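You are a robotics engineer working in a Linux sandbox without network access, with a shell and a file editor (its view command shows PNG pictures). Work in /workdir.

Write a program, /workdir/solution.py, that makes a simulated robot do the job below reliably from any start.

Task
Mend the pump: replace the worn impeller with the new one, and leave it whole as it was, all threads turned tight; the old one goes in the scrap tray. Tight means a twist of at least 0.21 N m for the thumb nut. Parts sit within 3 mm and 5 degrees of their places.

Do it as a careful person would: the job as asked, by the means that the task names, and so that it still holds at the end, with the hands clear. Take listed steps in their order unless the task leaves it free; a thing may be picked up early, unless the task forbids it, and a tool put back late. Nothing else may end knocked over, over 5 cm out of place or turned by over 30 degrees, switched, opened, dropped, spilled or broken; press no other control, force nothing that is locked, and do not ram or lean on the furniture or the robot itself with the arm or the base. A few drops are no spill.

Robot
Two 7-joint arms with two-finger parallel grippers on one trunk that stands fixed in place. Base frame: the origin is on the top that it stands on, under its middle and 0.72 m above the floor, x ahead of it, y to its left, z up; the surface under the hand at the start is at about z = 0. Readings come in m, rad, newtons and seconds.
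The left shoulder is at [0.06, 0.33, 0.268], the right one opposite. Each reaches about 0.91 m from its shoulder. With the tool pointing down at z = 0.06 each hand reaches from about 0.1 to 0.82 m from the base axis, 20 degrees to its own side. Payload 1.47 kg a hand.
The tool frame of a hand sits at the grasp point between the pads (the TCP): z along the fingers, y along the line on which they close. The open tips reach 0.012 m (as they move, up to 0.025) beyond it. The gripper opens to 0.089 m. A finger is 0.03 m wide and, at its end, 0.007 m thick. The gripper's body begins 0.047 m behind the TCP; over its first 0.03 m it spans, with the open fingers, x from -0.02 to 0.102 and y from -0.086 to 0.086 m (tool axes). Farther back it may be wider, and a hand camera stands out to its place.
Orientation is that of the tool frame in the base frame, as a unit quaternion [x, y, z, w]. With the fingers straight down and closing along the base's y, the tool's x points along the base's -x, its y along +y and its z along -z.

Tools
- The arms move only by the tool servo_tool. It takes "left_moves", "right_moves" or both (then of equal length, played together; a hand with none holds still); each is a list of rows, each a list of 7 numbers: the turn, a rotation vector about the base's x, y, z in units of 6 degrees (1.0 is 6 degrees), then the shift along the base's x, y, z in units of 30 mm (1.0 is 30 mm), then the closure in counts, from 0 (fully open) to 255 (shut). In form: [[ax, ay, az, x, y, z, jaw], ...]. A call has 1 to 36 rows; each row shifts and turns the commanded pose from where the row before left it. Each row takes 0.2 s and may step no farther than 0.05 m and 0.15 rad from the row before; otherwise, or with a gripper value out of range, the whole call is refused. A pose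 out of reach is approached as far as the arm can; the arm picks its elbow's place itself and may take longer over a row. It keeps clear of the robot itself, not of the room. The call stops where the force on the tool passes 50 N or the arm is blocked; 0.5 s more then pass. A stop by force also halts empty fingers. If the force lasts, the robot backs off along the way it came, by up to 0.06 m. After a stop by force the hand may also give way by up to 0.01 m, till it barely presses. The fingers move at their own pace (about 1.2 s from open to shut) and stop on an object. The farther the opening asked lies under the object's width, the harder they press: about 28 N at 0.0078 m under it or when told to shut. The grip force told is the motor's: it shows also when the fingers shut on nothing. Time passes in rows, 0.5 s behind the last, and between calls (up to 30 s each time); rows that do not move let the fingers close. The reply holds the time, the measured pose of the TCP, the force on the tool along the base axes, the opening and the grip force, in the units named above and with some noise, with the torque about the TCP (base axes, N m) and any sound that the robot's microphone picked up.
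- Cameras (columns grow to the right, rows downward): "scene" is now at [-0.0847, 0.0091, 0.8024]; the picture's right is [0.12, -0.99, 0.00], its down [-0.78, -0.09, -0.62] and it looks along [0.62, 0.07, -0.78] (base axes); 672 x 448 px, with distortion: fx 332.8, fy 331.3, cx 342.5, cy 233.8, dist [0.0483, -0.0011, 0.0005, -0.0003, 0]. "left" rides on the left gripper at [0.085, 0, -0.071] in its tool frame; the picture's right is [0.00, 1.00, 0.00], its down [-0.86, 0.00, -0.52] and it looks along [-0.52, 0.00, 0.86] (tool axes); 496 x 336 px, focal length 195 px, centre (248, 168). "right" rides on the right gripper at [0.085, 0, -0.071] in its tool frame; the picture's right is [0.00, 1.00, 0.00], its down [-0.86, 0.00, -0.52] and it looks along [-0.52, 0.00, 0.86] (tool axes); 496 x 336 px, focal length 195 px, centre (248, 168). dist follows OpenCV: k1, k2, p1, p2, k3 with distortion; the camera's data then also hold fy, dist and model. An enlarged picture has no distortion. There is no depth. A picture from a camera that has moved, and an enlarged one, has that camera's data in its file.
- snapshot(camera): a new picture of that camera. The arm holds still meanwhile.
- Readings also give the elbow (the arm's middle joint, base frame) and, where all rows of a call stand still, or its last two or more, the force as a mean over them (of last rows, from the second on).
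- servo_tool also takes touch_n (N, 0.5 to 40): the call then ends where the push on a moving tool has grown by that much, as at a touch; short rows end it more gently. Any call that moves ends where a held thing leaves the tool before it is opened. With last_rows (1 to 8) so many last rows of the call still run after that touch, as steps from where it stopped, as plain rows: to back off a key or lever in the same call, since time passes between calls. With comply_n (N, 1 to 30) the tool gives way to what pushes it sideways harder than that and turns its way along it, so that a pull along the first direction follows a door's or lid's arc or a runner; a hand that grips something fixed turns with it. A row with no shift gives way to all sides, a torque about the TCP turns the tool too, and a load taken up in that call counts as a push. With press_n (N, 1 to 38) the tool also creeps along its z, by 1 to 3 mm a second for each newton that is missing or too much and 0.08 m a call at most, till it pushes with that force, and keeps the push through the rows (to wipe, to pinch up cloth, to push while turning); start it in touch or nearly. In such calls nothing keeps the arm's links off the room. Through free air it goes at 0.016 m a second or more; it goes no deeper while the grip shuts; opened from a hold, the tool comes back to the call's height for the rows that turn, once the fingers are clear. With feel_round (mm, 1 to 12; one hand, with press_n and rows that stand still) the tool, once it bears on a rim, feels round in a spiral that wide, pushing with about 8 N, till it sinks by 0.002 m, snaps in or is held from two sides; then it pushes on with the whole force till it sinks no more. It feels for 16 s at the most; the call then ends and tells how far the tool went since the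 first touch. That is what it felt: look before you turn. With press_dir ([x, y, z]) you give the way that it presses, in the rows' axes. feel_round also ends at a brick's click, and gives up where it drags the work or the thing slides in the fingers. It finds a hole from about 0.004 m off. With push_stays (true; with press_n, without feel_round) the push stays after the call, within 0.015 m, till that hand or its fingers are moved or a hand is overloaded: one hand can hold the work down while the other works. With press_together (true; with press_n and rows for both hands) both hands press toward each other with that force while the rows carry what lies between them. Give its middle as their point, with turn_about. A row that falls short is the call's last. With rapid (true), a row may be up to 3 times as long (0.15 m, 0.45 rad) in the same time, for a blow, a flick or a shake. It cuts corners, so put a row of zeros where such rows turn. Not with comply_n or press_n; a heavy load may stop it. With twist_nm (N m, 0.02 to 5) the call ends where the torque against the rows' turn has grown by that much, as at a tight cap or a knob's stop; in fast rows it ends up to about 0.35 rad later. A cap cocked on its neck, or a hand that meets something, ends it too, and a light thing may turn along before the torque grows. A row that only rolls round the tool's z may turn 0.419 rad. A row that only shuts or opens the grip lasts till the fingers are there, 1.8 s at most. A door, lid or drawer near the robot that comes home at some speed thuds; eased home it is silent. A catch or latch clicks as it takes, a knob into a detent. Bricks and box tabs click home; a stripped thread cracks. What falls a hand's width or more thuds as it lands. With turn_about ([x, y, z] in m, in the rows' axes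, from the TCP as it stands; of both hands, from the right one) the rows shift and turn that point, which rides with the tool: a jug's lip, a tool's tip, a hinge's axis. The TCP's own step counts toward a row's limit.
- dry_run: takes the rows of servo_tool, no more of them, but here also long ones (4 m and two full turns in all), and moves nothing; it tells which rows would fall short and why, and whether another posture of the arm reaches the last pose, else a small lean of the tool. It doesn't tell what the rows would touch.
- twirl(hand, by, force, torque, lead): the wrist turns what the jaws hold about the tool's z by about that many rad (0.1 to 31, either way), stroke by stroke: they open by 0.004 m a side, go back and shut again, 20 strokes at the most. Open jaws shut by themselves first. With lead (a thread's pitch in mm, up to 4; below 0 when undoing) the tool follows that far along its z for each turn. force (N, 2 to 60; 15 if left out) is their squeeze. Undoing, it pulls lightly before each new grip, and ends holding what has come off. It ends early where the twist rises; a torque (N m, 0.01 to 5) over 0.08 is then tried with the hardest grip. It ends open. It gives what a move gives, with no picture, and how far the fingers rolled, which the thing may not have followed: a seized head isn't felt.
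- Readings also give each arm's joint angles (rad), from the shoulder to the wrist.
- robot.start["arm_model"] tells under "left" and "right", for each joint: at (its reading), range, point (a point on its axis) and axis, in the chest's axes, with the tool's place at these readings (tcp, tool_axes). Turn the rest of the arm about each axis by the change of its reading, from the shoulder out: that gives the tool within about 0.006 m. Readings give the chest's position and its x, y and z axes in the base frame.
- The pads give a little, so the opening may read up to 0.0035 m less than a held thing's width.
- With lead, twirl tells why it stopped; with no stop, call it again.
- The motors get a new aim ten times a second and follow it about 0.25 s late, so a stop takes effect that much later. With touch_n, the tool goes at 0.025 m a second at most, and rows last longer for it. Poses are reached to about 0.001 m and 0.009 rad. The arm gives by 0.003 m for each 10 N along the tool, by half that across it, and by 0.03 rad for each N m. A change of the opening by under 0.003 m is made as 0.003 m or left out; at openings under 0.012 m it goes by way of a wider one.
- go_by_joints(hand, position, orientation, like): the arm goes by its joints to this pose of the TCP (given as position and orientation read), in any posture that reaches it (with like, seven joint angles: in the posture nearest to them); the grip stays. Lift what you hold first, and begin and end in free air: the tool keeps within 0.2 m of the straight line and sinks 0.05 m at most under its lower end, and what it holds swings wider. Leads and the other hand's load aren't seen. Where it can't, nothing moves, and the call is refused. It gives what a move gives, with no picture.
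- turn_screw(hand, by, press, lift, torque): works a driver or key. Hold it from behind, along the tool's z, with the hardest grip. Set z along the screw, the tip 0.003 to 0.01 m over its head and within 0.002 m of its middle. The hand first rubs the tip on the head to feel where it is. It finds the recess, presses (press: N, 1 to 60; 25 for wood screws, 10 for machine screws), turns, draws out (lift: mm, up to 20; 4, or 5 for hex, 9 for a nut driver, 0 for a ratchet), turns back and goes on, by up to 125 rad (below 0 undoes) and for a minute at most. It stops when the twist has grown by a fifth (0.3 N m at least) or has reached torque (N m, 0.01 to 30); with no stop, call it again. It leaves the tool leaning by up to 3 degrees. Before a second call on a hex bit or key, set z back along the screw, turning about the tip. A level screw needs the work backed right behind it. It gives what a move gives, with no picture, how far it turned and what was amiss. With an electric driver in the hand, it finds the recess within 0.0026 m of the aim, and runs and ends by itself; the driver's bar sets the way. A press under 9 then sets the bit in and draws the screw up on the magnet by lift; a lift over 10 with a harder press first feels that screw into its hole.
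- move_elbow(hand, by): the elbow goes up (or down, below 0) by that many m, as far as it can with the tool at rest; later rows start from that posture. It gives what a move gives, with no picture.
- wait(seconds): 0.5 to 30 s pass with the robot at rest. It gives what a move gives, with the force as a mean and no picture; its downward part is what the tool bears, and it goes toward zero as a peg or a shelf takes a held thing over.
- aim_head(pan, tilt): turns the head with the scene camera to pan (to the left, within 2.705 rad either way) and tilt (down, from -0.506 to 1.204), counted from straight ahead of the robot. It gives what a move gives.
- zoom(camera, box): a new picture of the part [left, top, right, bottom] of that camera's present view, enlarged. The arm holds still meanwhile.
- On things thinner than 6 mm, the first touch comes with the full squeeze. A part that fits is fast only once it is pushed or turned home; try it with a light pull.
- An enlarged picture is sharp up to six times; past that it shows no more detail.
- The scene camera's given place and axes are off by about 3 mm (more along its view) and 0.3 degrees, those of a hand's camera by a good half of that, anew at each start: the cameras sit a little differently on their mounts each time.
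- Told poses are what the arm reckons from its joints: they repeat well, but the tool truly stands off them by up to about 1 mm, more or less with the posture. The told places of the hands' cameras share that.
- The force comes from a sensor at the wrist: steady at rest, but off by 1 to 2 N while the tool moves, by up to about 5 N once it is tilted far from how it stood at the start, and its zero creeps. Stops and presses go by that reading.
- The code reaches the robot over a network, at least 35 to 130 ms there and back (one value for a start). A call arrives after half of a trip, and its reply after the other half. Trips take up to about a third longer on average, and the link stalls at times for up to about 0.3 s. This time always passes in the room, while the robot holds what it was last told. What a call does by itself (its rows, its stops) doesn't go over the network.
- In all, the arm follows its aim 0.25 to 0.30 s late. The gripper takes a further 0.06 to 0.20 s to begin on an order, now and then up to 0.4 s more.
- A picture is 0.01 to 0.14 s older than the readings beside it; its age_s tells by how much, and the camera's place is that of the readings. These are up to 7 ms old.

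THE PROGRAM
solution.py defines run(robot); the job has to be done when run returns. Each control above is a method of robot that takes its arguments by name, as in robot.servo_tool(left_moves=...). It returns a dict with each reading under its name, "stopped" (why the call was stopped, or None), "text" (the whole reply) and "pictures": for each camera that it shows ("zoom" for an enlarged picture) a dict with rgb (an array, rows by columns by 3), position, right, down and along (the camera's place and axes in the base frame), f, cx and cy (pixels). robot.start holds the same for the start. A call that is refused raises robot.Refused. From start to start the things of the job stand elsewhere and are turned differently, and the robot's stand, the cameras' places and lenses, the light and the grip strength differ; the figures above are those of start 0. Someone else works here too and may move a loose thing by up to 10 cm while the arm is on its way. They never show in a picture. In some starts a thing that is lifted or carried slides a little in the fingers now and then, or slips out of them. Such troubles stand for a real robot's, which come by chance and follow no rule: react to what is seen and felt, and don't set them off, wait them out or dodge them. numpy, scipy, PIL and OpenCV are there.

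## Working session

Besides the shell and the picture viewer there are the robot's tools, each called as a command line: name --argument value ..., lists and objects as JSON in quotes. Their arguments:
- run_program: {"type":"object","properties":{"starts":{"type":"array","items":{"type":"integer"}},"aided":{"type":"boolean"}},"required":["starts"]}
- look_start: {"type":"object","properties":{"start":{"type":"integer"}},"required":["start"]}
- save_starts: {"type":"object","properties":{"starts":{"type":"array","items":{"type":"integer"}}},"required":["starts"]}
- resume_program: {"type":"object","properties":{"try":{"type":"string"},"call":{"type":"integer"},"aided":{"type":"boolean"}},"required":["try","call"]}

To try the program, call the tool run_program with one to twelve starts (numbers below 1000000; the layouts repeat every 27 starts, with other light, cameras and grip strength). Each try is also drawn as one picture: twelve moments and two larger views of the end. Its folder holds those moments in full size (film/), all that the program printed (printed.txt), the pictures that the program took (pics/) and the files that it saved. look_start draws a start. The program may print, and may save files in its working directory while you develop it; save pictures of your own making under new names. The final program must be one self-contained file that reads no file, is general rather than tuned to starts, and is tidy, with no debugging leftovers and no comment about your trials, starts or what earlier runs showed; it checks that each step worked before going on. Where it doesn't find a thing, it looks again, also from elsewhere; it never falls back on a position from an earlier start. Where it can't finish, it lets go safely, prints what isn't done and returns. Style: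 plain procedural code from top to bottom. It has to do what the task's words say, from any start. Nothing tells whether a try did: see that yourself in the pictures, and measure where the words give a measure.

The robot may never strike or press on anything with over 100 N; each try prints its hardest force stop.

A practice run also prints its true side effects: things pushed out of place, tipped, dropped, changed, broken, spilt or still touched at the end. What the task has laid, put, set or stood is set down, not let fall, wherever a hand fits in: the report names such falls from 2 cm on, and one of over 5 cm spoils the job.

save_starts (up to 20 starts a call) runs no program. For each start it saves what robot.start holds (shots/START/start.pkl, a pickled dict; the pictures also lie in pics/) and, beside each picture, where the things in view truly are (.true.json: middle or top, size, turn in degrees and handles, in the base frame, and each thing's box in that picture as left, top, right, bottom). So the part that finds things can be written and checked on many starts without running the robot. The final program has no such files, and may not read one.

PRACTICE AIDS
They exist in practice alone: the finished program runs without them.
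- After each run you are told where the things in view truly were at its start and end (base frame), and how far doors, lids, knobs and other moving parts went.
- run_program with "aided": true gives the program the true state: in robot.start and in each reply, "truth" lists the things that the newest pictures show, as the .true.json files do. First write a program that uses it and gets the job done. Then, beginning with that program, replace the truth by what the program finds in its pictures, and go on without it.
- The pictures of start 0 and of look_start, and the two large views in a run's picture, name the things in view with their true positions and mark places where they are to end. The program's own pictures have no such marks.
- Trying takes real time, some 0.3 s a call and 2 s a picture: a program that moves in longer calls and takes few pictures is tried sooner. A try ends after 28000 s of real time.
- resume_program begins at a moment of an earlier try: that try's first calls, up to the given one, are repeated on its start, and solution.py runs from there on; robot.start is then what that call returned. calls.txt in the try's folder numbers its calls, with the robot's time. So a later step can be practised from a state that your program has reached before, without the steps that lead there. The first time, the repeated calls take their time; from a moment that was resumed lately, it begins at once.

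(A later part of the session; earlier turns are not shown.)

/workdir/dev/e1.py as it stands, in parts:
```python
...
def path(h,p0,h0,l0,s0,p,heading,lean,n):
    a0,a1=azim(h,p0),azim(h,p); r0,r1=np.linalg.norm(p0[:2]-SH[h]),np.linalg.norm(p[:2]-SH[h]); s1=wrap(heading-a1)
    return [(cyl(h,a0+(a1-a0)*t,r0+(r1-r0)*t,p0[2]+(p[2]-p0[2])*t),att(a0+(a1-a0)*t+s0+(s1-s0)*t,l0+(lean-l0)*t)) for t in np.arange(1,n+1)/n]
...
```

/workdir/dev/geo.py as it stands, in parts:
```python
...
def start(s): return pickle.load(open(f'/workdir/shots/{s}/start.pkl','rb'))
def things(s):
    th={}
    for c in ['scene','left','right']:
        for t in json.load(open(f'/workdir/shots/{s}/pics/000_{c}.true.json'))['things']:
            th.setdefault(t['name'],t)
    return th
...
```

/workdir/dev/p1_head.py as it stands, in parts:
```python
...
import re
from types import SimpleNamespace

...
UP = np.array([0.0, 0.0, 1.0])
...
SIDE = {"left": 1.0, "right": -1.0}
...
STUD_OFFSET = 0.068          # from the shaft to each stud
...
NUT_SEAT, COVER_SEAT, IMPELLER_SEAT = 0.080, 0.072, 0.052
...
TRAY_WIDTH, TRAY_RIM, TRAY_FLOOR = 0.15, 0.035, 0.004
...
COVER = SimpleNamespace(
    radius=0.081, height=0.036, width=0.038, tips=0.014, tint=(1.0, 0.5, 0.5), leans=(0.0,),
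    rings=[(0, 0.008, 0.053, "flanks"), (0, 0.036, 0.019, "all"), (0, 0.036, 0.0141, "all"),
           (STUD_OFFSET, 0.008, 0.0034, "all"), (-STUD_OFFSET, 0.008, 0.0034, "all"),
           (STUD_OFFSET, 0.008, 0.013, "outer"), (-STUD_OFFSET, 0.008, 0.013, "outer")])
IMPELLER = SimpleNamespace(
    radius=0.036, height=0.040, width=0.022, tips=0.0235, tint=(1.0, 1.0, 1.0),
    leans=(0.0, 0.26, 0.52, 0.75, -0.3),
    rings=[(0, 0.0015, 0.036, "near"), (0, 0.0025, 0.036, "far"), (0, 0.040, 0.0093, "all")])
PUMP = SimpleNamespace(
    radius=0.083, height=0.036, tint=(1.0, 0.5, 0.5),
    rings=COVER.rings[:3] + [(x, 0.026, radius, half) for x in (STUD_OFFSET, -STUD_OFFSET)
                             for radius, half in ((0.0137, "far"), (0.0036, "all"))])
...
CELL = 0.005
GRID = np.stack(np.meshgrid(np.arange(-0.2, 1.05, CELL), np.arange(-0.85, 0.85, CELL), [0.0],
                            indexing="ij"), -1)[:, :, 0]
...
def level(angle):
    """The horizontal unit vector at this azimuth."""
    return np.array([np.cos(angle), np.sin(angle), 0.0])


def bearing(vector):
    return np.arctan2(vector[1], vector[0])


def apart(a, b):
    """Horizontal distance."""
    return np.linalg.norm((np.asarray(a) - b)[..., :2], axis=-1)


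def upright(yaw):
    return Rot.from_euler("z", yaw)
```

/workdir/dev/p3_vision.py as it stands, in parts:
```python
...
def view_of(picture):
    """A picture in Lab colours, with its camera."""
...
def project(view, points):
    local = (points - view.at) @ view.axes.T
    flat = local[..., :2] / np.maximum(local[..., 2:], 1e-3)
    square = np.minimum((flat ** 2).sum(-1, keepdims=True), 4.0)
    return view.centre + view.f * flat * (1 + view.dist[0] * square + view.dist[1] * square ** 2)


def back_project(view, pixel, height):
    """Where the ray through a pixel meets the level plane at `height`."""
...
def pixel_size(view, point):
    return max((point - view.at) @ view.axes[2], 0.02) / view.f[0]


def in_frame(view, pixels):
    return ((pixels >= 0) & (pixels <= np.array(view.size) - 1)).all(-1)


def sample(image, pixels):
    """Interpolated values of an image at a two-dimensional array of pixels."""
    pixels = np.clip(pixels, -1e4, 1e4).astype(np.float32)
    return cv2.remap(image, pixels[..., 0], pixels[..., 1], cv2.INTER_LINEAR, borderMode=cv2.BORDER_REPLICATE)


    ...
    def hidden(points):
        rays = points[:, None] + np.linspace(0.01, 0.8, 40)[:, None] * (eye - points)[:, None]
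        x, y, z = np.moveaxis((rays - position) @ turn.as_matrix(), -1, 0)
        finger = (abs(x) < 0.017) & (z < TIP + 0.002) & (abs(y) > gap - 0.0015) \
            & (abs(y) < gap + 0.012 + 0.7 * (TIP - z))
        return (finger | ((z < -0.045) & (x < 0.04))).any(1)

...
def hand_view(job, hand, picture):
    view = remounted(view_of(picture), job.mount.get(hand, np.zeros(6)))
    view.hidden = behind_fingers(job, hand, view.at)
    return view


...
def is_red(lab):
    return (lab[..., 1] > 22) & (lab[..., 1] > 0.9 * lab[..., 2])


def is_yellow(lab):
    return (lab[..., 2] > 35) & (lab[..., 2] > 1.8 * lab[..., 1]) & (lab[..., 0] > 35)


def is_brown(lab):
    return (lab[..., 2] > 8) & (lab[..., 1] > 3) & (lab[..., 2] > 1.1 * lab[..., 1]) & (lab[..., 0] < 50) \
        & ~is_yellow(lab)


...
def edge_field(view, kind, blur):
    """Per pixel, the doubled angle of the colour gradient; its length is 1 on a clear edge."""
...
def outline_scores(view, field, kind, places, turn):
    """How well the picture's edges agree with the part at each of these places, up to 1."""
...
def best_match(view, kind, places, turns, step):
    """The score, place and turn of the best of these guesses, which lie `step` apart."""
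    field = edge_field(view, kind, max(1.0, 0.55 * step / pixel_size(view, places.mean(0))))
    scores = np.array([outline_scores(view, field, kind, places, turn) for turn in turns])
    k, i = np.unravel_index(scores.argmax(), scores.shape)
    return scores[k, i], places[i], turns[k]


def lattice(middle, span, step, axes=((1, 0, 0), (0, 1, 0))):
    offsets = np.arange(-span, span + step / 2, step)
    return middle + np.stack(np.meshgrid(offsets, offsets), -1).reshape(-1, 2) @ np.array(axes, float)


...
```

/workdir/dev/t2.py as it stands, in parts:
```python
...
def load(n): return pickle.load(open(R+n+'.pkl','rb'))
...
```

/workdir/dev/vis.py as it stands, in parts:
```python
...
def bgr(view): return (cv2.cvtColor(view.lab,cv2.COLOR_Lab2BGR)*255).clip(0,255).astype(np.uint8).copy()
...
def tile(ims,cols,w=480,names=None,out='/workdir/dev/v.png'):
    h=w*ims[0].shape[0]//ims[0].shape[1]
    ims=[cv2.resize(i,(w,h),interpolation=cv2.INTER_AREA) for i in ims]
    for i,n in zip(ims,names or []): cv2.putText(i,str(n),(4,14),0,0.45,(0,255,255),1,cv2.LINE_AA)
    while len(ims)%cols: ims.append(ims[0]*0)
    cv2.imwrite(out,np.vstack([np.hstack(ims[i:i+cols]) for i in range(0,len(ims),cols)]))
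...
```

run_program --starts '[38,40,41,46,47,48,51]' --aided true

```text
start 38: the program ran to its end; ended at 21 s after 5 calls; force stops 0; side effects: none; picture: runs/013_start38/film.png
truly, at the start (base frame, m): new impeller middle [0.1, 0.108, 0.02], turned 75.0 degrees; pump cover middle [0.19, 0.0, 0.09], turned -90.0 degrees; thumb nut middle [0.19, 0.068, 0.089], turned -90.0 degrees; thumb nut middle [0.19, -0.068, 0.089], turned -90.0 degrees; worn impeller middle [0.19, 0.0, 0.072], turned -90.0 degrees; scrap top [0.263, 0.18, 0.004], turned 33.0 degrees; leaflet middle [0.496, 0.067, 0.133], turned -90.0 degrees; scrap tray middle [0.263, 0.18, 0.018], turned 33.0 degrees
truly, at the end (base frame, m): new impeller middle [0.1, 0.108, 0.02], turned 75.0 degrees; pump cover middle [0.19, 0.0, 0.09], turned -90.0 degrees; thumb nut middle [0.19, 0.068, 0.089], turned -90.0 degrees; thumb nut middle [0.19, -0.068, 0.089], turned -90.0 degrees; worn impeller middle [0.19, 0.0, 0.072], turned -90.0 degrees; scrap top [0.263, 0.18, 0.004], turned 33.0 degrees
left 10.2 [-0.0652, 0.6024, 0.4823] [-0.749, -0.707, -0.623, 1.696, -0.436, 2.011, 0.55] [-0.077, 0.245, 0.5179]
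right 20.6 [-0.0644, -0.602, 0.4826] [-0.677, -0.742, -0.637, 1.689, -0.468, 2.035, 0.6] [-0.0899, -0.2502, 0.5131]

start 40: the program ran to its end; ended at 15 s after 4 calls; force stops 0; side effects: none; picture: runs/013_start40/film.png
truly, at the start (base frame, m): new impeller middle [0.064, 0.126, 0.02], turned 90.0 degrees; pump cover middle [0.24, 0.05, 0.09], turned -90.0 degrees; thumb nut middle [0.24, 0.118, 0.089], turned -90.0 degrees; thumb nut middle [0.24, -0.018, 0.089], turned -90.0 degrees; worn impeller middle [0.24, 0.05, 0.072], turned -90.0 degrees; scrap top [0.306, 0.207, 0.004], turned -92.0 degrees; leaflet middle [0.521, 0.112, 0.133], turned -87.0 degrees; scrap tray middle [0.306, 0.207, 0.018], turned -92.0 degrees
truly, at the end (base frame, m): new impeller middle [0.064, 0.126, 0.02], turned 90.0 degrees; pump cover middle [0.24, 0.05, 0.09], turned -90.0 degrees; thumb nut middle [0.24, 0.118, 0.089], turned -90.0 degrees; thumb nut middle [0.24, -0.018, 0.089], turned -90.0 degrees; worn impeller middle [0.24, 0.05, 0.072], turned -90.0 degrees; scrap top [0.306, 0.207, 0.004], turned -92.0 degrees
left 4.5 [-0.0655, 0.603, 0.4804] [-1.082, -0.581, -0.518, 1.717, -0.291, 1.927, 0.37] [-0.021, 0.2341, 0.5378]
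right 14.8 [-0.0645, -0.6028, 0.4823] [-1.002, -0.606, -0.548, 1.709, -0.323, 1.946, 0.407] [-0.033, -0.235, 0.534]

start 41: the program ran to its end; ended at 15 s after 4 calls; force stops 0; side effects: none; picture: runs/013_start41/film.png
truly, at the start (base frame, m): new impeller middle [0.496, -0.266, 0.02], turned -161.0 degrees; pump cover middle [0.29, -0.276, 0.09], turned 135.0 degrees; thumb nut middle [0.338, -0.324, 0.089], turned 135.0 degrees; thumb nut middle [0.242, -0.228, 0.089], turned 135.0 degrees; worn impeller middle [0.29, -0.276, 0.072], turned 135.0 degrees; scrap top [0.361, -0.516, 0.004], turned 135.0 degrees; scrap tray middle [0.361, -0.516, 0.018], turned 135.0 degrees; leaflet middle [0.199, -0.649, 0.133], turned 131.0 degrees
truly, at the end (base frame, m): new impeller middle [0.496, -0.266, 0.02], turned -161.0 degrees; pump cover middle [0.29, -0.276, 0.09], turned 135.0 degrees; thumb nut middle [0.338, -0.324, 0.089], turned 135.0 degrees; thumb nut middle [0.242, -0.228, 0.089], turned 135.0 degrees; worn impeller middle [0.29, -0.276, 0.072], turned 135.0 degrees; scrap top [0.361, -0.516, 0.004], turned 135.0 degrees
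left 9.9 [-0.0656, 0.6026, 0.48] [-0.892, -0.649, -0.59, 1.71, -0.37, 1.965, 0.469] [-0.052, 0.2382, 0.5281]
right 14.4 [-0.0652, -0.6026, 0.4806] [-1.068, -0.583, -0.524, 1.714, -0.297, 1.932, 0.372] [-0.022, -0.2349, 0.538]

start 46: the program ran to its end; ended at 21 s after 5 calls; force stops 0; side effects: none; picture: runs/013_start46/film.png
truly, at the start (base frame, m): new impeller middle [0.55, 0.164, 0.02], turned -124.0 degrees; pump cover middle [0.55, 0.06, 0.09], turned 180.0 degrees; thumb nut middle [0.618, 0.06, 0.089], turned 180.0 degrees; thumb nut middle [0.482, 0.06, 0.089], turned 180.0 degrees; scrap top [0.751, 0.001, 0.004], turned 161.0 degrees; leaflet middle [0.632, -0.218, 0.133], turned -179.0 degrees
truly, at the end (base frame, m): new impeller middle [0.55, 0.164, 0.02], turned -124.0 degrees; pump cover middle [0.55, 0.06, 0.09], turned 180.0 degrees; thumb nut middle [0.618, 0.06, 0.089], turned 180.0 degrees; thumb nut middle [0.482, 0.06, 0.089], turned 180.0 degrees; scrap top [0.751, 0.001, 0.004], turned 161.0 degrees
left 10.7 [-0.0653, 0.6021, 0.4822] [-0.709, -0.728, -0.634, 1.693, -0.452, 2.025, 0.572] [-0.0841, 0.247, 0.5148]
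right 21.2 [-0.0649, -0.6019, 0.482] [-0.892, -0.649, -0.585, 1.705, -0.372, 1.97, 0.468] [-0.0519, -0.2383, 0.528]

start 47: the program ran to its end; ended at 21 s after 5 calls; force stops 0; side effects: none; picture: runs/013_start47/film.png
truly, at the start (base frame, m): new impeller middle [0.096, 0.097, 0.02], turned -85.0 degrees; pump cover middle [0.19, 0.0, 0.09], turned -90.0 degrees; thumb nut middle [0.19, 0.068, 0.089], turned -90.0 degrees; thumb nut middle [0.19, -0.068, 0.089], turned -90.0 degrees; worn impeller middle [0.19, 0.0, 0.072], turned -90.0 degrees; scrap top [0.266, 0.172, 0.004], turned -41.0 degrees; leaflet middle [0.522, 0.169, 0.133], turned -89.0 degrees; scrap tray middle [0.266, 0.172, 0.018], turned -41.0 degrees
truly, at the end (base frame, m): new impeller middle [0.096, 0.097, 0.02], turned -85.0 degrees; pump cover middle [0.19, 0.0, 0.09], turned -90.0 degrees; thumb nut middle [0.19, 0.068, 0.089], turned -90.0 degrees; thumb nut middle [0.19, -0.068, 0.089], turned -90.0 degrees; worn impeller middle [0.19, 0.0, 0.072], turned -90.0 degrees; scrap top [0.266, 0.172, 0.004], turned -41.0 degrees
left 10.3 [-0.0656, 0.6029, 0.4817] [-0.757, -0.7, -0.627, 1.695, -0.431, 2.007, 0.545] [-0.0738, 0.245, 0.52]
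right 20.7 [-0.0638, -0.602, 0.4823] [-0.934, -0.635, -0.571, 1.709, -0.349, 1.958, 0.447] [-0.045, -0.2359, 0.53]

start 48: the program ran to its end; ended at 21 s after 5 calls; force stops 0; side effects: none; picture: runs/013_start48/film.png
truly, at the start (base frame, m): new impeller middle [0.431, 0.082, 0.02], turned 108.0 degrees; pump cover middle [0.55, 0.06, 0.09], turned 180.0 degrees; thumb nut middle [0.618, 0.06, 0.089], turned 180.0 degrees; thumb nut middle [0.482, 0.06, 0.089], turned 180.0 degrees; scrap top [0.77, -0.06, 0.004], turned 180.0 degrees; leaflet middle [0.684, -0.266, 0.133], turned 176.0 degrees
truly, at the end (base frame, m): new impeller middle [0.431, 0.082, 0.02], turned 108.0 degrees; pump cover middle [0.55, 0.06, 0.09], turned 180.0 degrees; thumb nut middle [0.618, 0.06, 0.089], turned 180.0 degrees; thumb nut middle [0.482, 0.06, 0.089], turned 180.0 degrees; scrap top [0.77, -0.06, 0.004], turned 180.0 degrees
left 10.4 [-0.0646, 0.6023, 0.4822] [-0.763, -0.7, -0.625, 1.693, -0.424, 2.007, 0.548] [-0.0739, 0.2439, 0.5198]
right 21.0 [-0.0651, -0.6024, 0.4822] [-0.628, -0.757, -0.649, 1.681, -0.489, 2.056, 0.627] [-0.0972, -0.2551, 0.5098]

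start 51: the program ran to its end; ended at 15 s after 4 calls; force stops 0; side effects: none; picture: runs/013_start51/film.png
truly, at the start (base frame, m): new impeller middle [0.262, 0.405, 0.02], turned -11.0 degrees; pump cover middle [0.24, 0.255, 0.09], turned -135.0 degrees; thumb nut middle [0.288, 0.303, 0.089], turned -135.0 degrees; thumb nut middle [0.192, 0.207, 0.089], turned -135.0 degrees; worn impeller middle [0.24, 0.255, 0.072], turned -135.0 degrees; scrap top [0.481, 0.325, 0.004], turned -135.0 degrees; leaflet middle [0.505, 0.085, 0.133], turned -135.0 degrees; scrap tray middle [0.481, 0.325, 0.018], turned -135.0 degrees
truly, at the end (base frame, m): new impeller middle [0.262, 0.405, 0.02], turned -11.0 degrees; pump cover middle [0.24, 0.255, 0.09], turned -135.0 degrees; thumb nut middle [0.288, 0.303, 0.089], turned -135.0 degrees; thumb nut middle [0.192, 0.207, 0.089], turned -135.0 degrees; worn impeller middle [0.24, 0.255, 0.072], turned -135.0 degrees; scrap top [0.481, 0.325, 0.004], turned -135.0 degrees
left 4.6 [-0.0635, 0.603, 0.4795] [-1.101, -0.574, -0.508, 1.721, -0.283, 1.923, 0.36] [-0.0171, 0.2339, 0.5391]
right 14.7 [-0.0655, -0.6028, 0.4798] [-0.84, -0.67, -0.606, 1.709, -0.394, 1.979, 0.503] [-0.0609, -0.2398, 0.5242]
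```

```bash
cd /workdir; cat > dev/t5.py <<'EOF'
exec(open('/workdir/dev/vis.py').read())
fs=sorted(glob.glob('/workdir/runs/01[23]_start*/parked.pkl'))
tile([pickle.load(open(f,'rb'))[0]['rgb'][:,:,::-1].copy() for f in fs],4,480,[f.split('/')[-2] for f in fs])
EOF
python3 dev/t5.py; cat runs/013*/printed.txt | grep -i setback
```

```text
(no output)
```

View /workdir/dev/v.png

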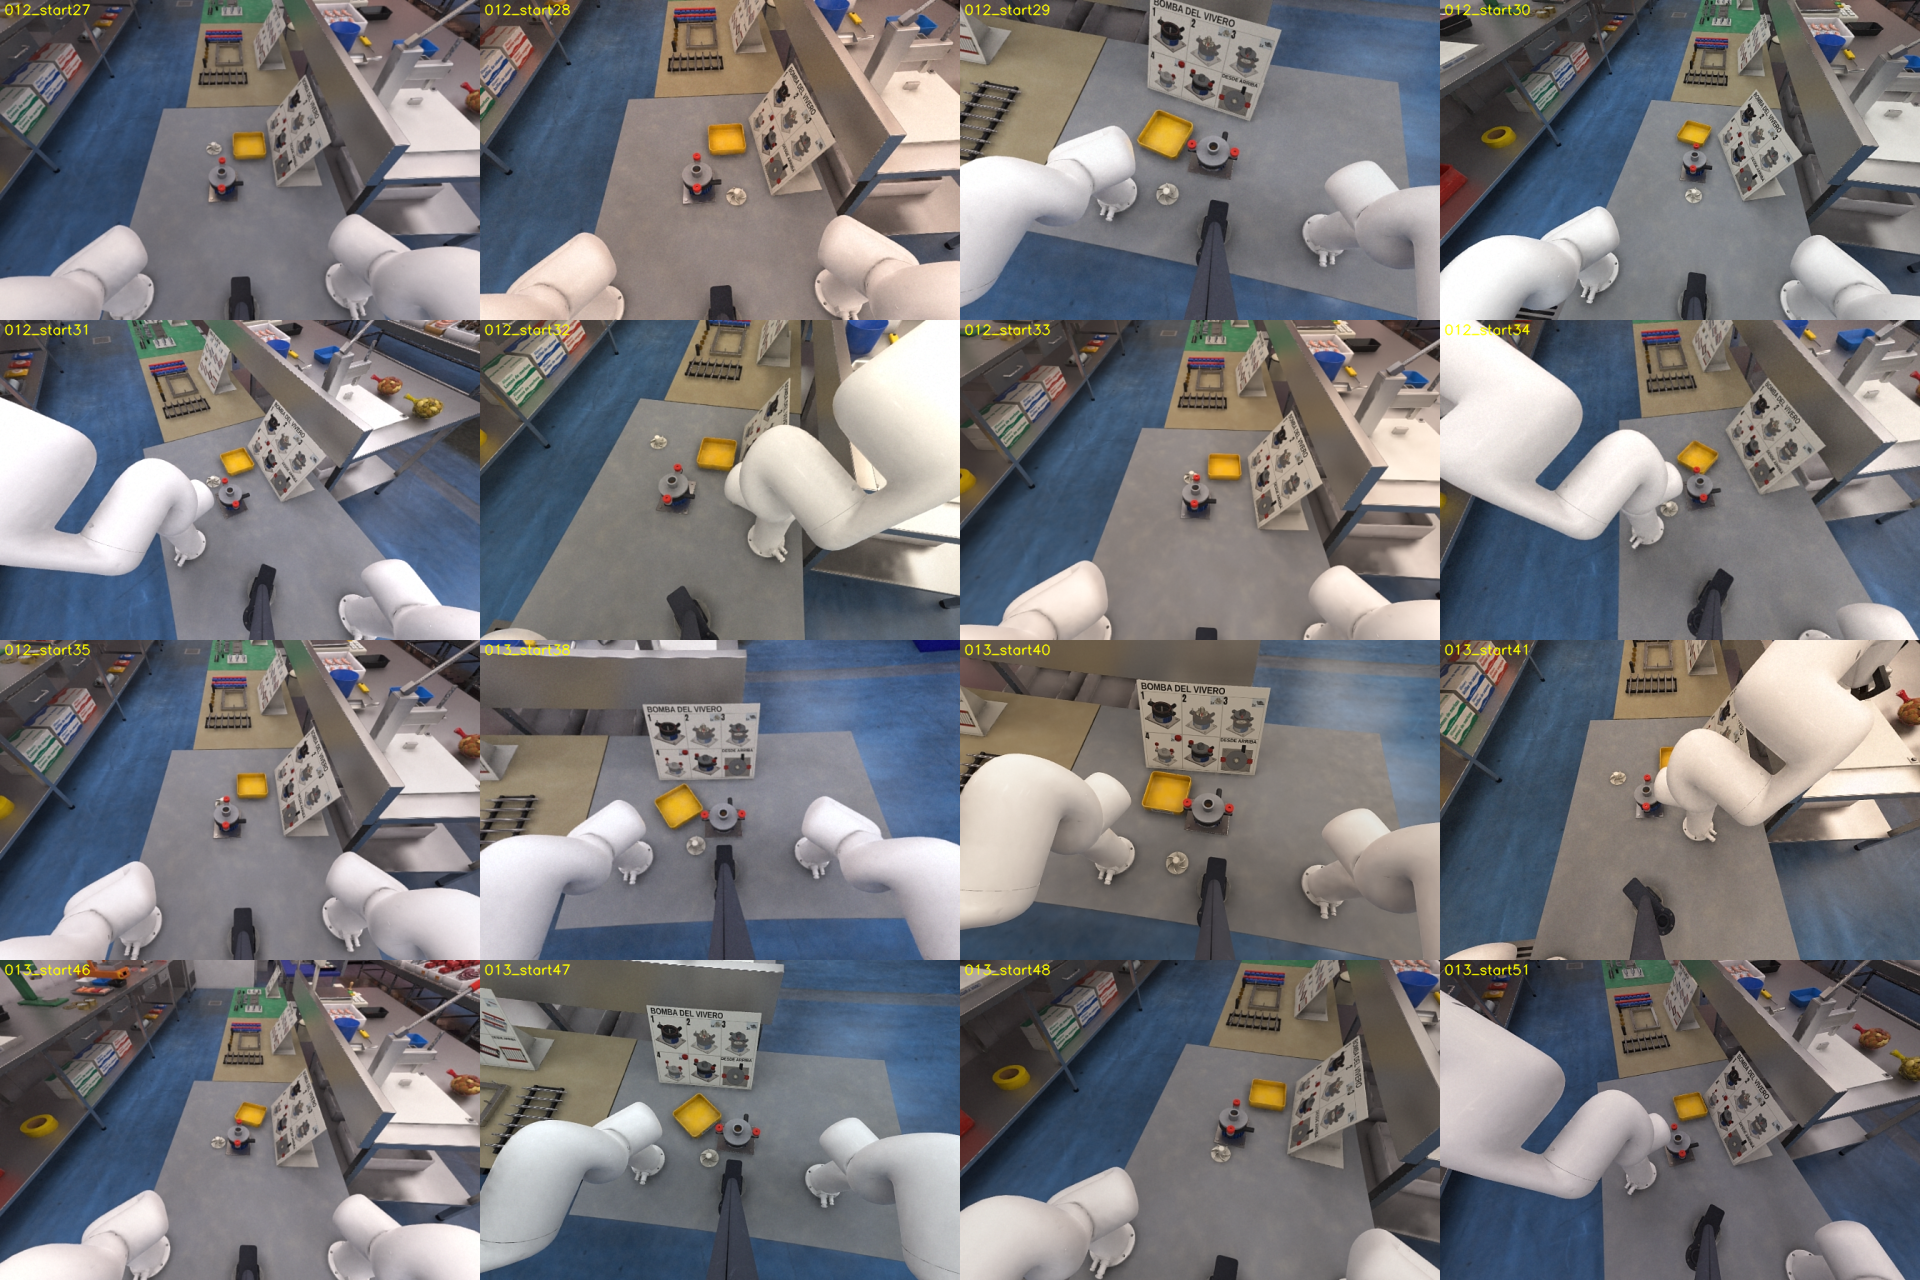

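```bash
cd /workdir; cat > dev/p4_find.py <<'EOF'
# ---------------------------------------------------------------- finding things

def red_patches(view, height):
    """Places, at this height, of the red patches that are about as big as a nut."""
    _, _, stats, middles = cv2.connectedComponentsWithStats(is_red(view.lab).astype(np.uint8))
    places = [back_project(view, middle, height) for middle in middles[1:]]
    return [place for place, area in zip(places, stats[1:, cv2.CC_STAT_AREA])
            if 0.013 < np.sqrt(area) * pixel_size(view, place) < 0.04 and apart(place, 0) < 1.1]


def spot_pump(view):
    """Score, place and yaw of the likeliest pair of red nuts with the cover between them."""
    best = (0.0, None, None)
    for a, b in combinations(red_patches(view, NUT_SEAT + 0.012), 2):
        if abs(apart(a, b) - 2 * STUD_OFFSET) < 0.014:
            places = lattice((a + b) / 2 * [1, 1, 0] + COVER_SEAT * UP, 0.006, 0.002)
            score, at, _ = best_match(view, PUMP, places, [upright(bearing(a - b))], 0.002)
            if score > best[0]:
                best = (score, at, bearing(a - b))
    return best


def bare_bench(view, cells):
    """The pixels that show bare bench, and its colour; most of these map cells are taken to be bare."""
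    smooth = cv2.GaussianBlur(view.lab, (0, 0), 1.2)
    points = GRID[cells][::7]
    pixels = project(view, points)
    x, y = pixels[in_frame(view, pixels) & ~view.hidden(points)].astype(int).T
    if len(x) < 20:
        return np.zeros(smooth.shape[:2], bool), np.median(smooth, (0, 1))
    colour = np.median(smooth[y, x], 0)
    slope = np.sqrt((np.array(np.gradient(smooth, axis=(0, 1))) ** 2).sum((0, -1)))
    alike = (np.linalg.norm(smooth[..., 1:] - colour[1:], axis=-1) < 6) & (abs(smooth[..., 0] / colour[0] - 0.95) < 0.3)
    regions, _ = ndimage.label(ndimage.binary_opening(alike & (slope < 1.1), iterations=2))
    votes = np.bincount(regions[y, x], minlength=regions.max() + 1)
    votes[0] = 0
    return (votes > 0.08 * len(x))[regions], colour


def mapped(view, mask, height=0.0):
    """A mask of pixels, laid onto the map at this height."""
    pixels = project(view, GRID + height * UP)
    return (sample(mask.astype(np.float32), pixels) > 0.5) & in_frame(view, pixels)


def spot_tray(job, views):
    """Score, place and yaw of the likeliest yellow square with bench round it."""
    evidence = np.sign(sum(mapped(view, is_yellow(view.lab), TRAY_RIM / 2) * 1.0
                           - mapped(view, bare_bench(view, job.bare)[0], TRAY_RIM / 2) * 0.9 for view in views))
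    offsets = lattice(np.zeros(3), 0.14, CELL).reshape(57, 57, 3).transpose(1, 0, 2)
    best = (0.0, None, None)
    for yaw in np.radians(np.arange(0, 90, 6)):
        size = abs(offsets @ upright(yaw).as_matrix()).max(-1) - TRAY_WIDTH / 2
        inside, around = size < 0, (size > 0.005) & (size < 0.025)
        scores = cv2.filter2D(evidence, -1, inside / inside.sum() - 0.4 * around / around.sum())
        scores[apart(GRID, job.pump.at) > 0.5] = 0
        cell = np.unravel_index(scores.argmax(), scores.shape)
        if scores[cell] > best[0]:
            best = (scores[cell], GRID[cell].copy(), yaw)
    return best


def coloured_like(view, part, bench):
    """The pixels that could belong to this part."""
    if part.colour == "red":
        return is_red(view.lab)
    if part.colour == "brown":
        return is_brown(view.lab)
    neutral = np.linalg.norm(view.lab[..., 1:] - bench[1:], axis=-1) < 18
    return neutral & (view.lab[..., 0] > bench[0] * (1.1 if part.colour == "white" else 0.7))


def spot_part(job, view, part, around, span):
    """Score, place and yaw of the likeliest sight of a part that stands on the bench."""
    bare, bench = bare_bench(view, job.bare)
    places = lattice(around * [1, 1, 0], span, 0.003)
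    keep = in_frame(view, project(view, places)) & (apart(places, job.pump.at) > 0.07)
    for place in job.false_sights + [other.at for other in job.parts if other is not part and not other.lost]:
        keep &= apart(places, place) > 0.02
    circle = np.array([level(angle) for angle in np.arange(12) * np.pi / 6]) * min(part.kind.radius, 0.05)

    def share(mask, points):
        pixels = project(view, places[:, None] + points)
        return np.concatenate([sample(mask.astype(np.float32), chunk).mean(1)
                               for chunk in np.array_split(pixels, 1 + len(pixels) // 10000)])

    if not keep.any():
        return 0.0, None, None
    places = places[keep]
    body = np.concatenate([0.7 * circle + 0.3 * part.kind.height * UP, 0.15 * circle + part.kind.height * UP])
    looks = 0.3 * np.minimum(share(coloured_like(view, part, bench), body) / 0.6, 1) \
        + 0.2 * np.minimum(share(bare, circle * (1.3 + 0.015 / part.kind.radius)) / 0.4, 1) - 0.2
    likely = np.argsort(-looks)[:max((looks > 0.1).sum(), 1)]
    field = edge_field(view, part.kind, max(0.8, 0.0016 / pixel_size(view, around)))
    scores = outline_scores(view, field, part.kind, places[likely], upright(part.yaw)) + looks[likely]
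    at, yaw = places[likely[scores.argmax()]], part.yaw
    if part.kind is COVER:
        turns = [upright(yaw + turned) for turned in np.radians(np.arange(-90, 90, 3))]
        _, at, turn = best_match(view, COVER, lattice(at, 0.006, 0.002), turns, 0.003)
        yaw = bearing(turn.apply([1, 0, 0]))
    return scores.max(), at, yaw


EOF
sed -i 's/^from types import SimpleNamespace/from itertools import combinations\nfrom types import SimpleNamespace/' dev/p1_head.py
cat > dev/t6.py <<'EOF'
exec(open('/workdir/dev/vis.py').read())
sys.path.insert(0,'/workdir/dev'); import geo
def views_of(st):
    job=SimpleNamespace(now=st,mount={})
    return [view_of(st['pictures']['scene'])]+[hand_view(job,h,st['pictures'][h]) for h in SIDE]
cases=[(s,views_of(geo.start(s))) for s in range(27)]
for f in sorted(glob.glob('/workdir/runs/01[23]_start*/parked.pkl')):
    p,now,st=pickle.load(open(f,'rb')); cases.append((int(f.split('start')[1].split('/')[0]),views_of(st)+[view_of(p)]))
ims=[];names=[]
for s,V in cases:
    th=geo.things(s%27); P=np.array(th['pump cover']['centre']); t0=time.time()
    line=f'{s:2d} pump'
    R=[spot_pump(v) for v in V]
    for sc,at,yaw in R: line+=f' {sc:.2f}/{1000*apart(at,P):3.0f}' if at is not None else '    --   '
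    sc,at,yaw=max(R,key=lambda r:r[0])
    if at is None: at=P
    job=SimpleNamespace(pump=SimpleNamespace(at=at),bare=abs(apart(GRID,at)-0.17)<0.07,false_sights=[],parts=[])
    sc,ta,ty=spot_tray(job,V); line+=f' | tray {sc:.2f}/{1000*apart(ta,th["scrap"]["top"]):3.0f} | new'
    new=SimpleNamespace(kind=IMPELLER,colour='white',yaw=0.0)
    for v in V:
        sc,a,_=spot_part(job,v,new,at,0.36); line+=f' {sc:.2f}/{1000*apart(a,th["new impeller"]["centre"]):3.0f}' if a is not None else '    --   '
    print(line,f'{time.time()-t0:.1f}s')
    if s in (0,2,7,14,28,41):
        for v in V[-3:]:
            im=bgr(v); b,_=bare_bench(v,job.bare); im[b]=im[b]*0.6+np.array([0,90,0]); ims.append(im); names.append(s)
tile(ims,6,320,names)
EOF
python3 dev/t6.py
```

```text
 0 pump 0.63/ 10 0.83/  3 0.85/  4 | tray 0.99/ 25 | new 1.00/ 11 1.10/  2 1.06/  6 1.6s
 1 pump 0.58/  7 0.88/  4 0.86/  2 | tray 1.01/ 16 | new 1.11/  6 1.12/  4 1.17/  2 1.3s
 2 pump 0.76/  5 0.23/277    --    | tray 1.11/ 11 | new 1.14/  4 0.48/441 0.54/262 1.2s
 3 pump 0.60/  6    --    0.77/  2 | tray 1.03/ 27 | new 1.14/  4 0.95/  1 1.17/  3 1.4s
 4 pump 0.64/ 14 0.87/  4 0.80/  3 | tray 1.03/ 27 | new 0.85/ 16 1.18/  4 1.04/  4 1.3s
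 5 pump 0.63/  9 0.86/  4 0.84/  3 | tray 1.05/ 16 | new 0.96/  8 1.08/  4 1.03/ 10 1.4s
 6 pump 0.57/  8 0.69/  5 0.79/  5 | tray 0.97/  0 | new 0.86/  8 1.08/  4 0.81/  5 1.3s
 7 pump 0.69/  2    --    0.82/  4 | tray 1.04/ 25 | new 1.01/  2 1.03/  4 0.58/214 1.3s
 8 pump 0.63/  6 0.84/  2 0.83/  2 | tray 1.06/ 15 | new 0.63/ 11 0.87/  2 0.56/ 96 1.3s
 9 pump 0.53/  5 0.79/  3 0.77/  6 | tray 1.04/ 10 | new 1.10/  5 1.03/  2 1.09/  9 1.2s
10 pump 0.63/  4 0.75/  2    --    | tray 1.07/ 25 | new 0.63/ 36 1.04/  6 0.93/  6 1.3s
11 pump 0.74/  7 0.29/263    --    | tray 1.13/  7 | new 1.17/  7 0.57/450 0.61/399 1.3s
12 pump 0.61/  6 0.84/  3 0.84/  2 | tray 0.99/ 25 | new 0.71/ 12 1.03/  3 1.07/  7 1.3s
13 pump 0.78/  1 0.55/  3    --    | tray 1.12/  9 | new 1.19/  2 0.41/472 0.52/497 1.3s
14 pump 0.70/ 13    --    0.83/  1 | tray 1.15/ 17 | new 1.04/ 16 1.05/  6 1.16/  2 1.2s
15 pump 0.68/  4    --       --    | tray 1.12/ 10 | new 1.03/  5 1.07/  4 0.99/ 10 1.3s
16 pump 0.71/  4 0.90/  1 0.85/  2 | tray 1.09/ 18 | new 1.14/  4 1.21/  1 1.06/  4 1.2s
17 pump 0.69/  6 0.84/  1 0.87/  0 | tray 1.11/ 15 | new 1.14/  6 0.98/  4 1.21/  1 1.1s
18 pump 0.70/  7 0.81/  3 0.82/  4 | tray 1.02/ 20 | new 0.96/ 10 1.01/  4 0.45/131 1.1s
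19 pump 0.56/  5 0.82/  2    --    | tray 1.01/ 24 | new 0.99/  4 1.15/  2 0.86/  2 1.4s
20 pump 0.82/  5 0.41/  2    --    | tray 1.19/  9 | new 1.18/  4 0.56/433 0.66/386 1.2s
21 pump 0.65/  2 0.71/  1    --    | tray 0.97/ 20 | new 1.14/  2 1.13/  4 1.11/  6 1.3s
22 pump 0.63/  7 0.78/  2 0.78/  2 | tray 1.07/ 23 | new 0.96/  8 1.04/  2 1.13/  5 1.3s
23 pump 0.54/  8 0.79/  3 0.80/  4 | tray 1.06/ 24 | new 1.03/  7 1.09/  3 0.84/  7 1.4s
24 pump 0.75/  3    --       --    | tray 1.08/  5 | new 0.64/276 1.09/  2 0.65/ 24 1.2s
25 pump 0.64/  3 0.79/  3 0.84/  4 | tray 1.04/ 25 | new 1.02/  5 1.11/  2 1.01/  5 1.2s
26 pump 0.63/  3 0.80/  5 0.89/  1 | tray 1.03/ 25 | new 1.08/  3 1.10/  4 1.07/  4 1.2s
27 pump 0.62/  9 0.76/  4 0.86/  1 0.63/  9 | tray 0.99/ 20 | new 1.01/ 11 0.99/  5 0.61/ 10 1.02/ 11 1.6s
28 pump 0.64/  8 0.80/  0 0.79/  7 0.65/  8 | tray 1.08/ 20 | new 1.06/ 11 1.11/  3 1.19/  4 1.05/ 10 1.6s
29 pump 0.80/  5 0.22/275    --    0.81/  5 | tray 1.10/ 18 | new 1.13/  5 0.38/493 0.73/265 1.12/  5 1.8s
30 pump 0.58/  8 0.76/  4    --    0.60/  8 | tray 1.04/ 28 | new 1.12/  7 1.17/  3 1.07/  5 1.13/  7 2.1s
31 pump 0.61/  5 0.29/319 0.81/  6 0.65/  3 | tray 1.08/  3 | new 0.82/  4 1.22/  2 1.03/  6 0.80/  4 1.8s
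32 pump 0.73/  6 0.79/  2 0.80/  2 0.74/  6 | tray 1.07/ 16 | new 1.06/ 11 0.91/  2 0.64/ 18 1.04/ 14 2.0s
33 pump 0.60/  8 0.82/  2 0.80/  3 0.62/  8 | tray 0.99/ 25 | new 0.94/  7 1.04/  5 0.83/  4 0.93/  7 1.6s
34 pump 0.63/  6 0.31/356 0.85/  4 0.66/  6 | tray 1.10/ 14 | new 1.06/  8 0.57/208 0.63/432 0.98/  5 1.8s
35 pump 0.60/  2 0.87/  3 0.85/  1 0.61/  1 | tray 1.02/ 27 | new 0.56/  8 1.04/  3 0.52/ 83 0.58/509 1.6s
38 pump 0.78/  5 0.50/  1    --    0.79/  5 | tray 1.13/  9 | new 1.17/  5 0.49/492 0.56/402 1.15/  5 1.9s
40 pump 0.80/  2    --       --    0.79/  3 | tray 1.15/ 12 | new 1.21/  3 0.48/414 0.49/502 1.19/  3 2.0s
41 pump 0.59/  5 0.73/  2    --    0.56/  5 | tray 1.15/ 10 | new 1.05/  7 1.13/  2 1.16/  5 1.03/  4 1.8s
46 pump 0.55/  1 0.82/  2 0.77/  4 0.57/  1 | tray 0.98/  9 | new 1.05/  2 1.12/  1 1.00/  5 1.05/  2 1.9s
47 pump 0.80/  4    --       --    0.79/  4 | tray 1.16/  9 | new 1.20/  5 0.51/430 0.63/379 1.20/  5 1.9s
48 pump 0.66/  6 0.76/  3 0.79/  2 0.68/  7 | tray 1.01/ 30 | new 1.15/  5 1.11/  1 1.12/  2 1.13/  5 1.7s
51 pump 0.65/  4 0.22/280    --    0.64/  3 | tray 1.08/  5 | new 0.56/302 1.04/  5 0.87/  4 0.57/302 2.0s
```

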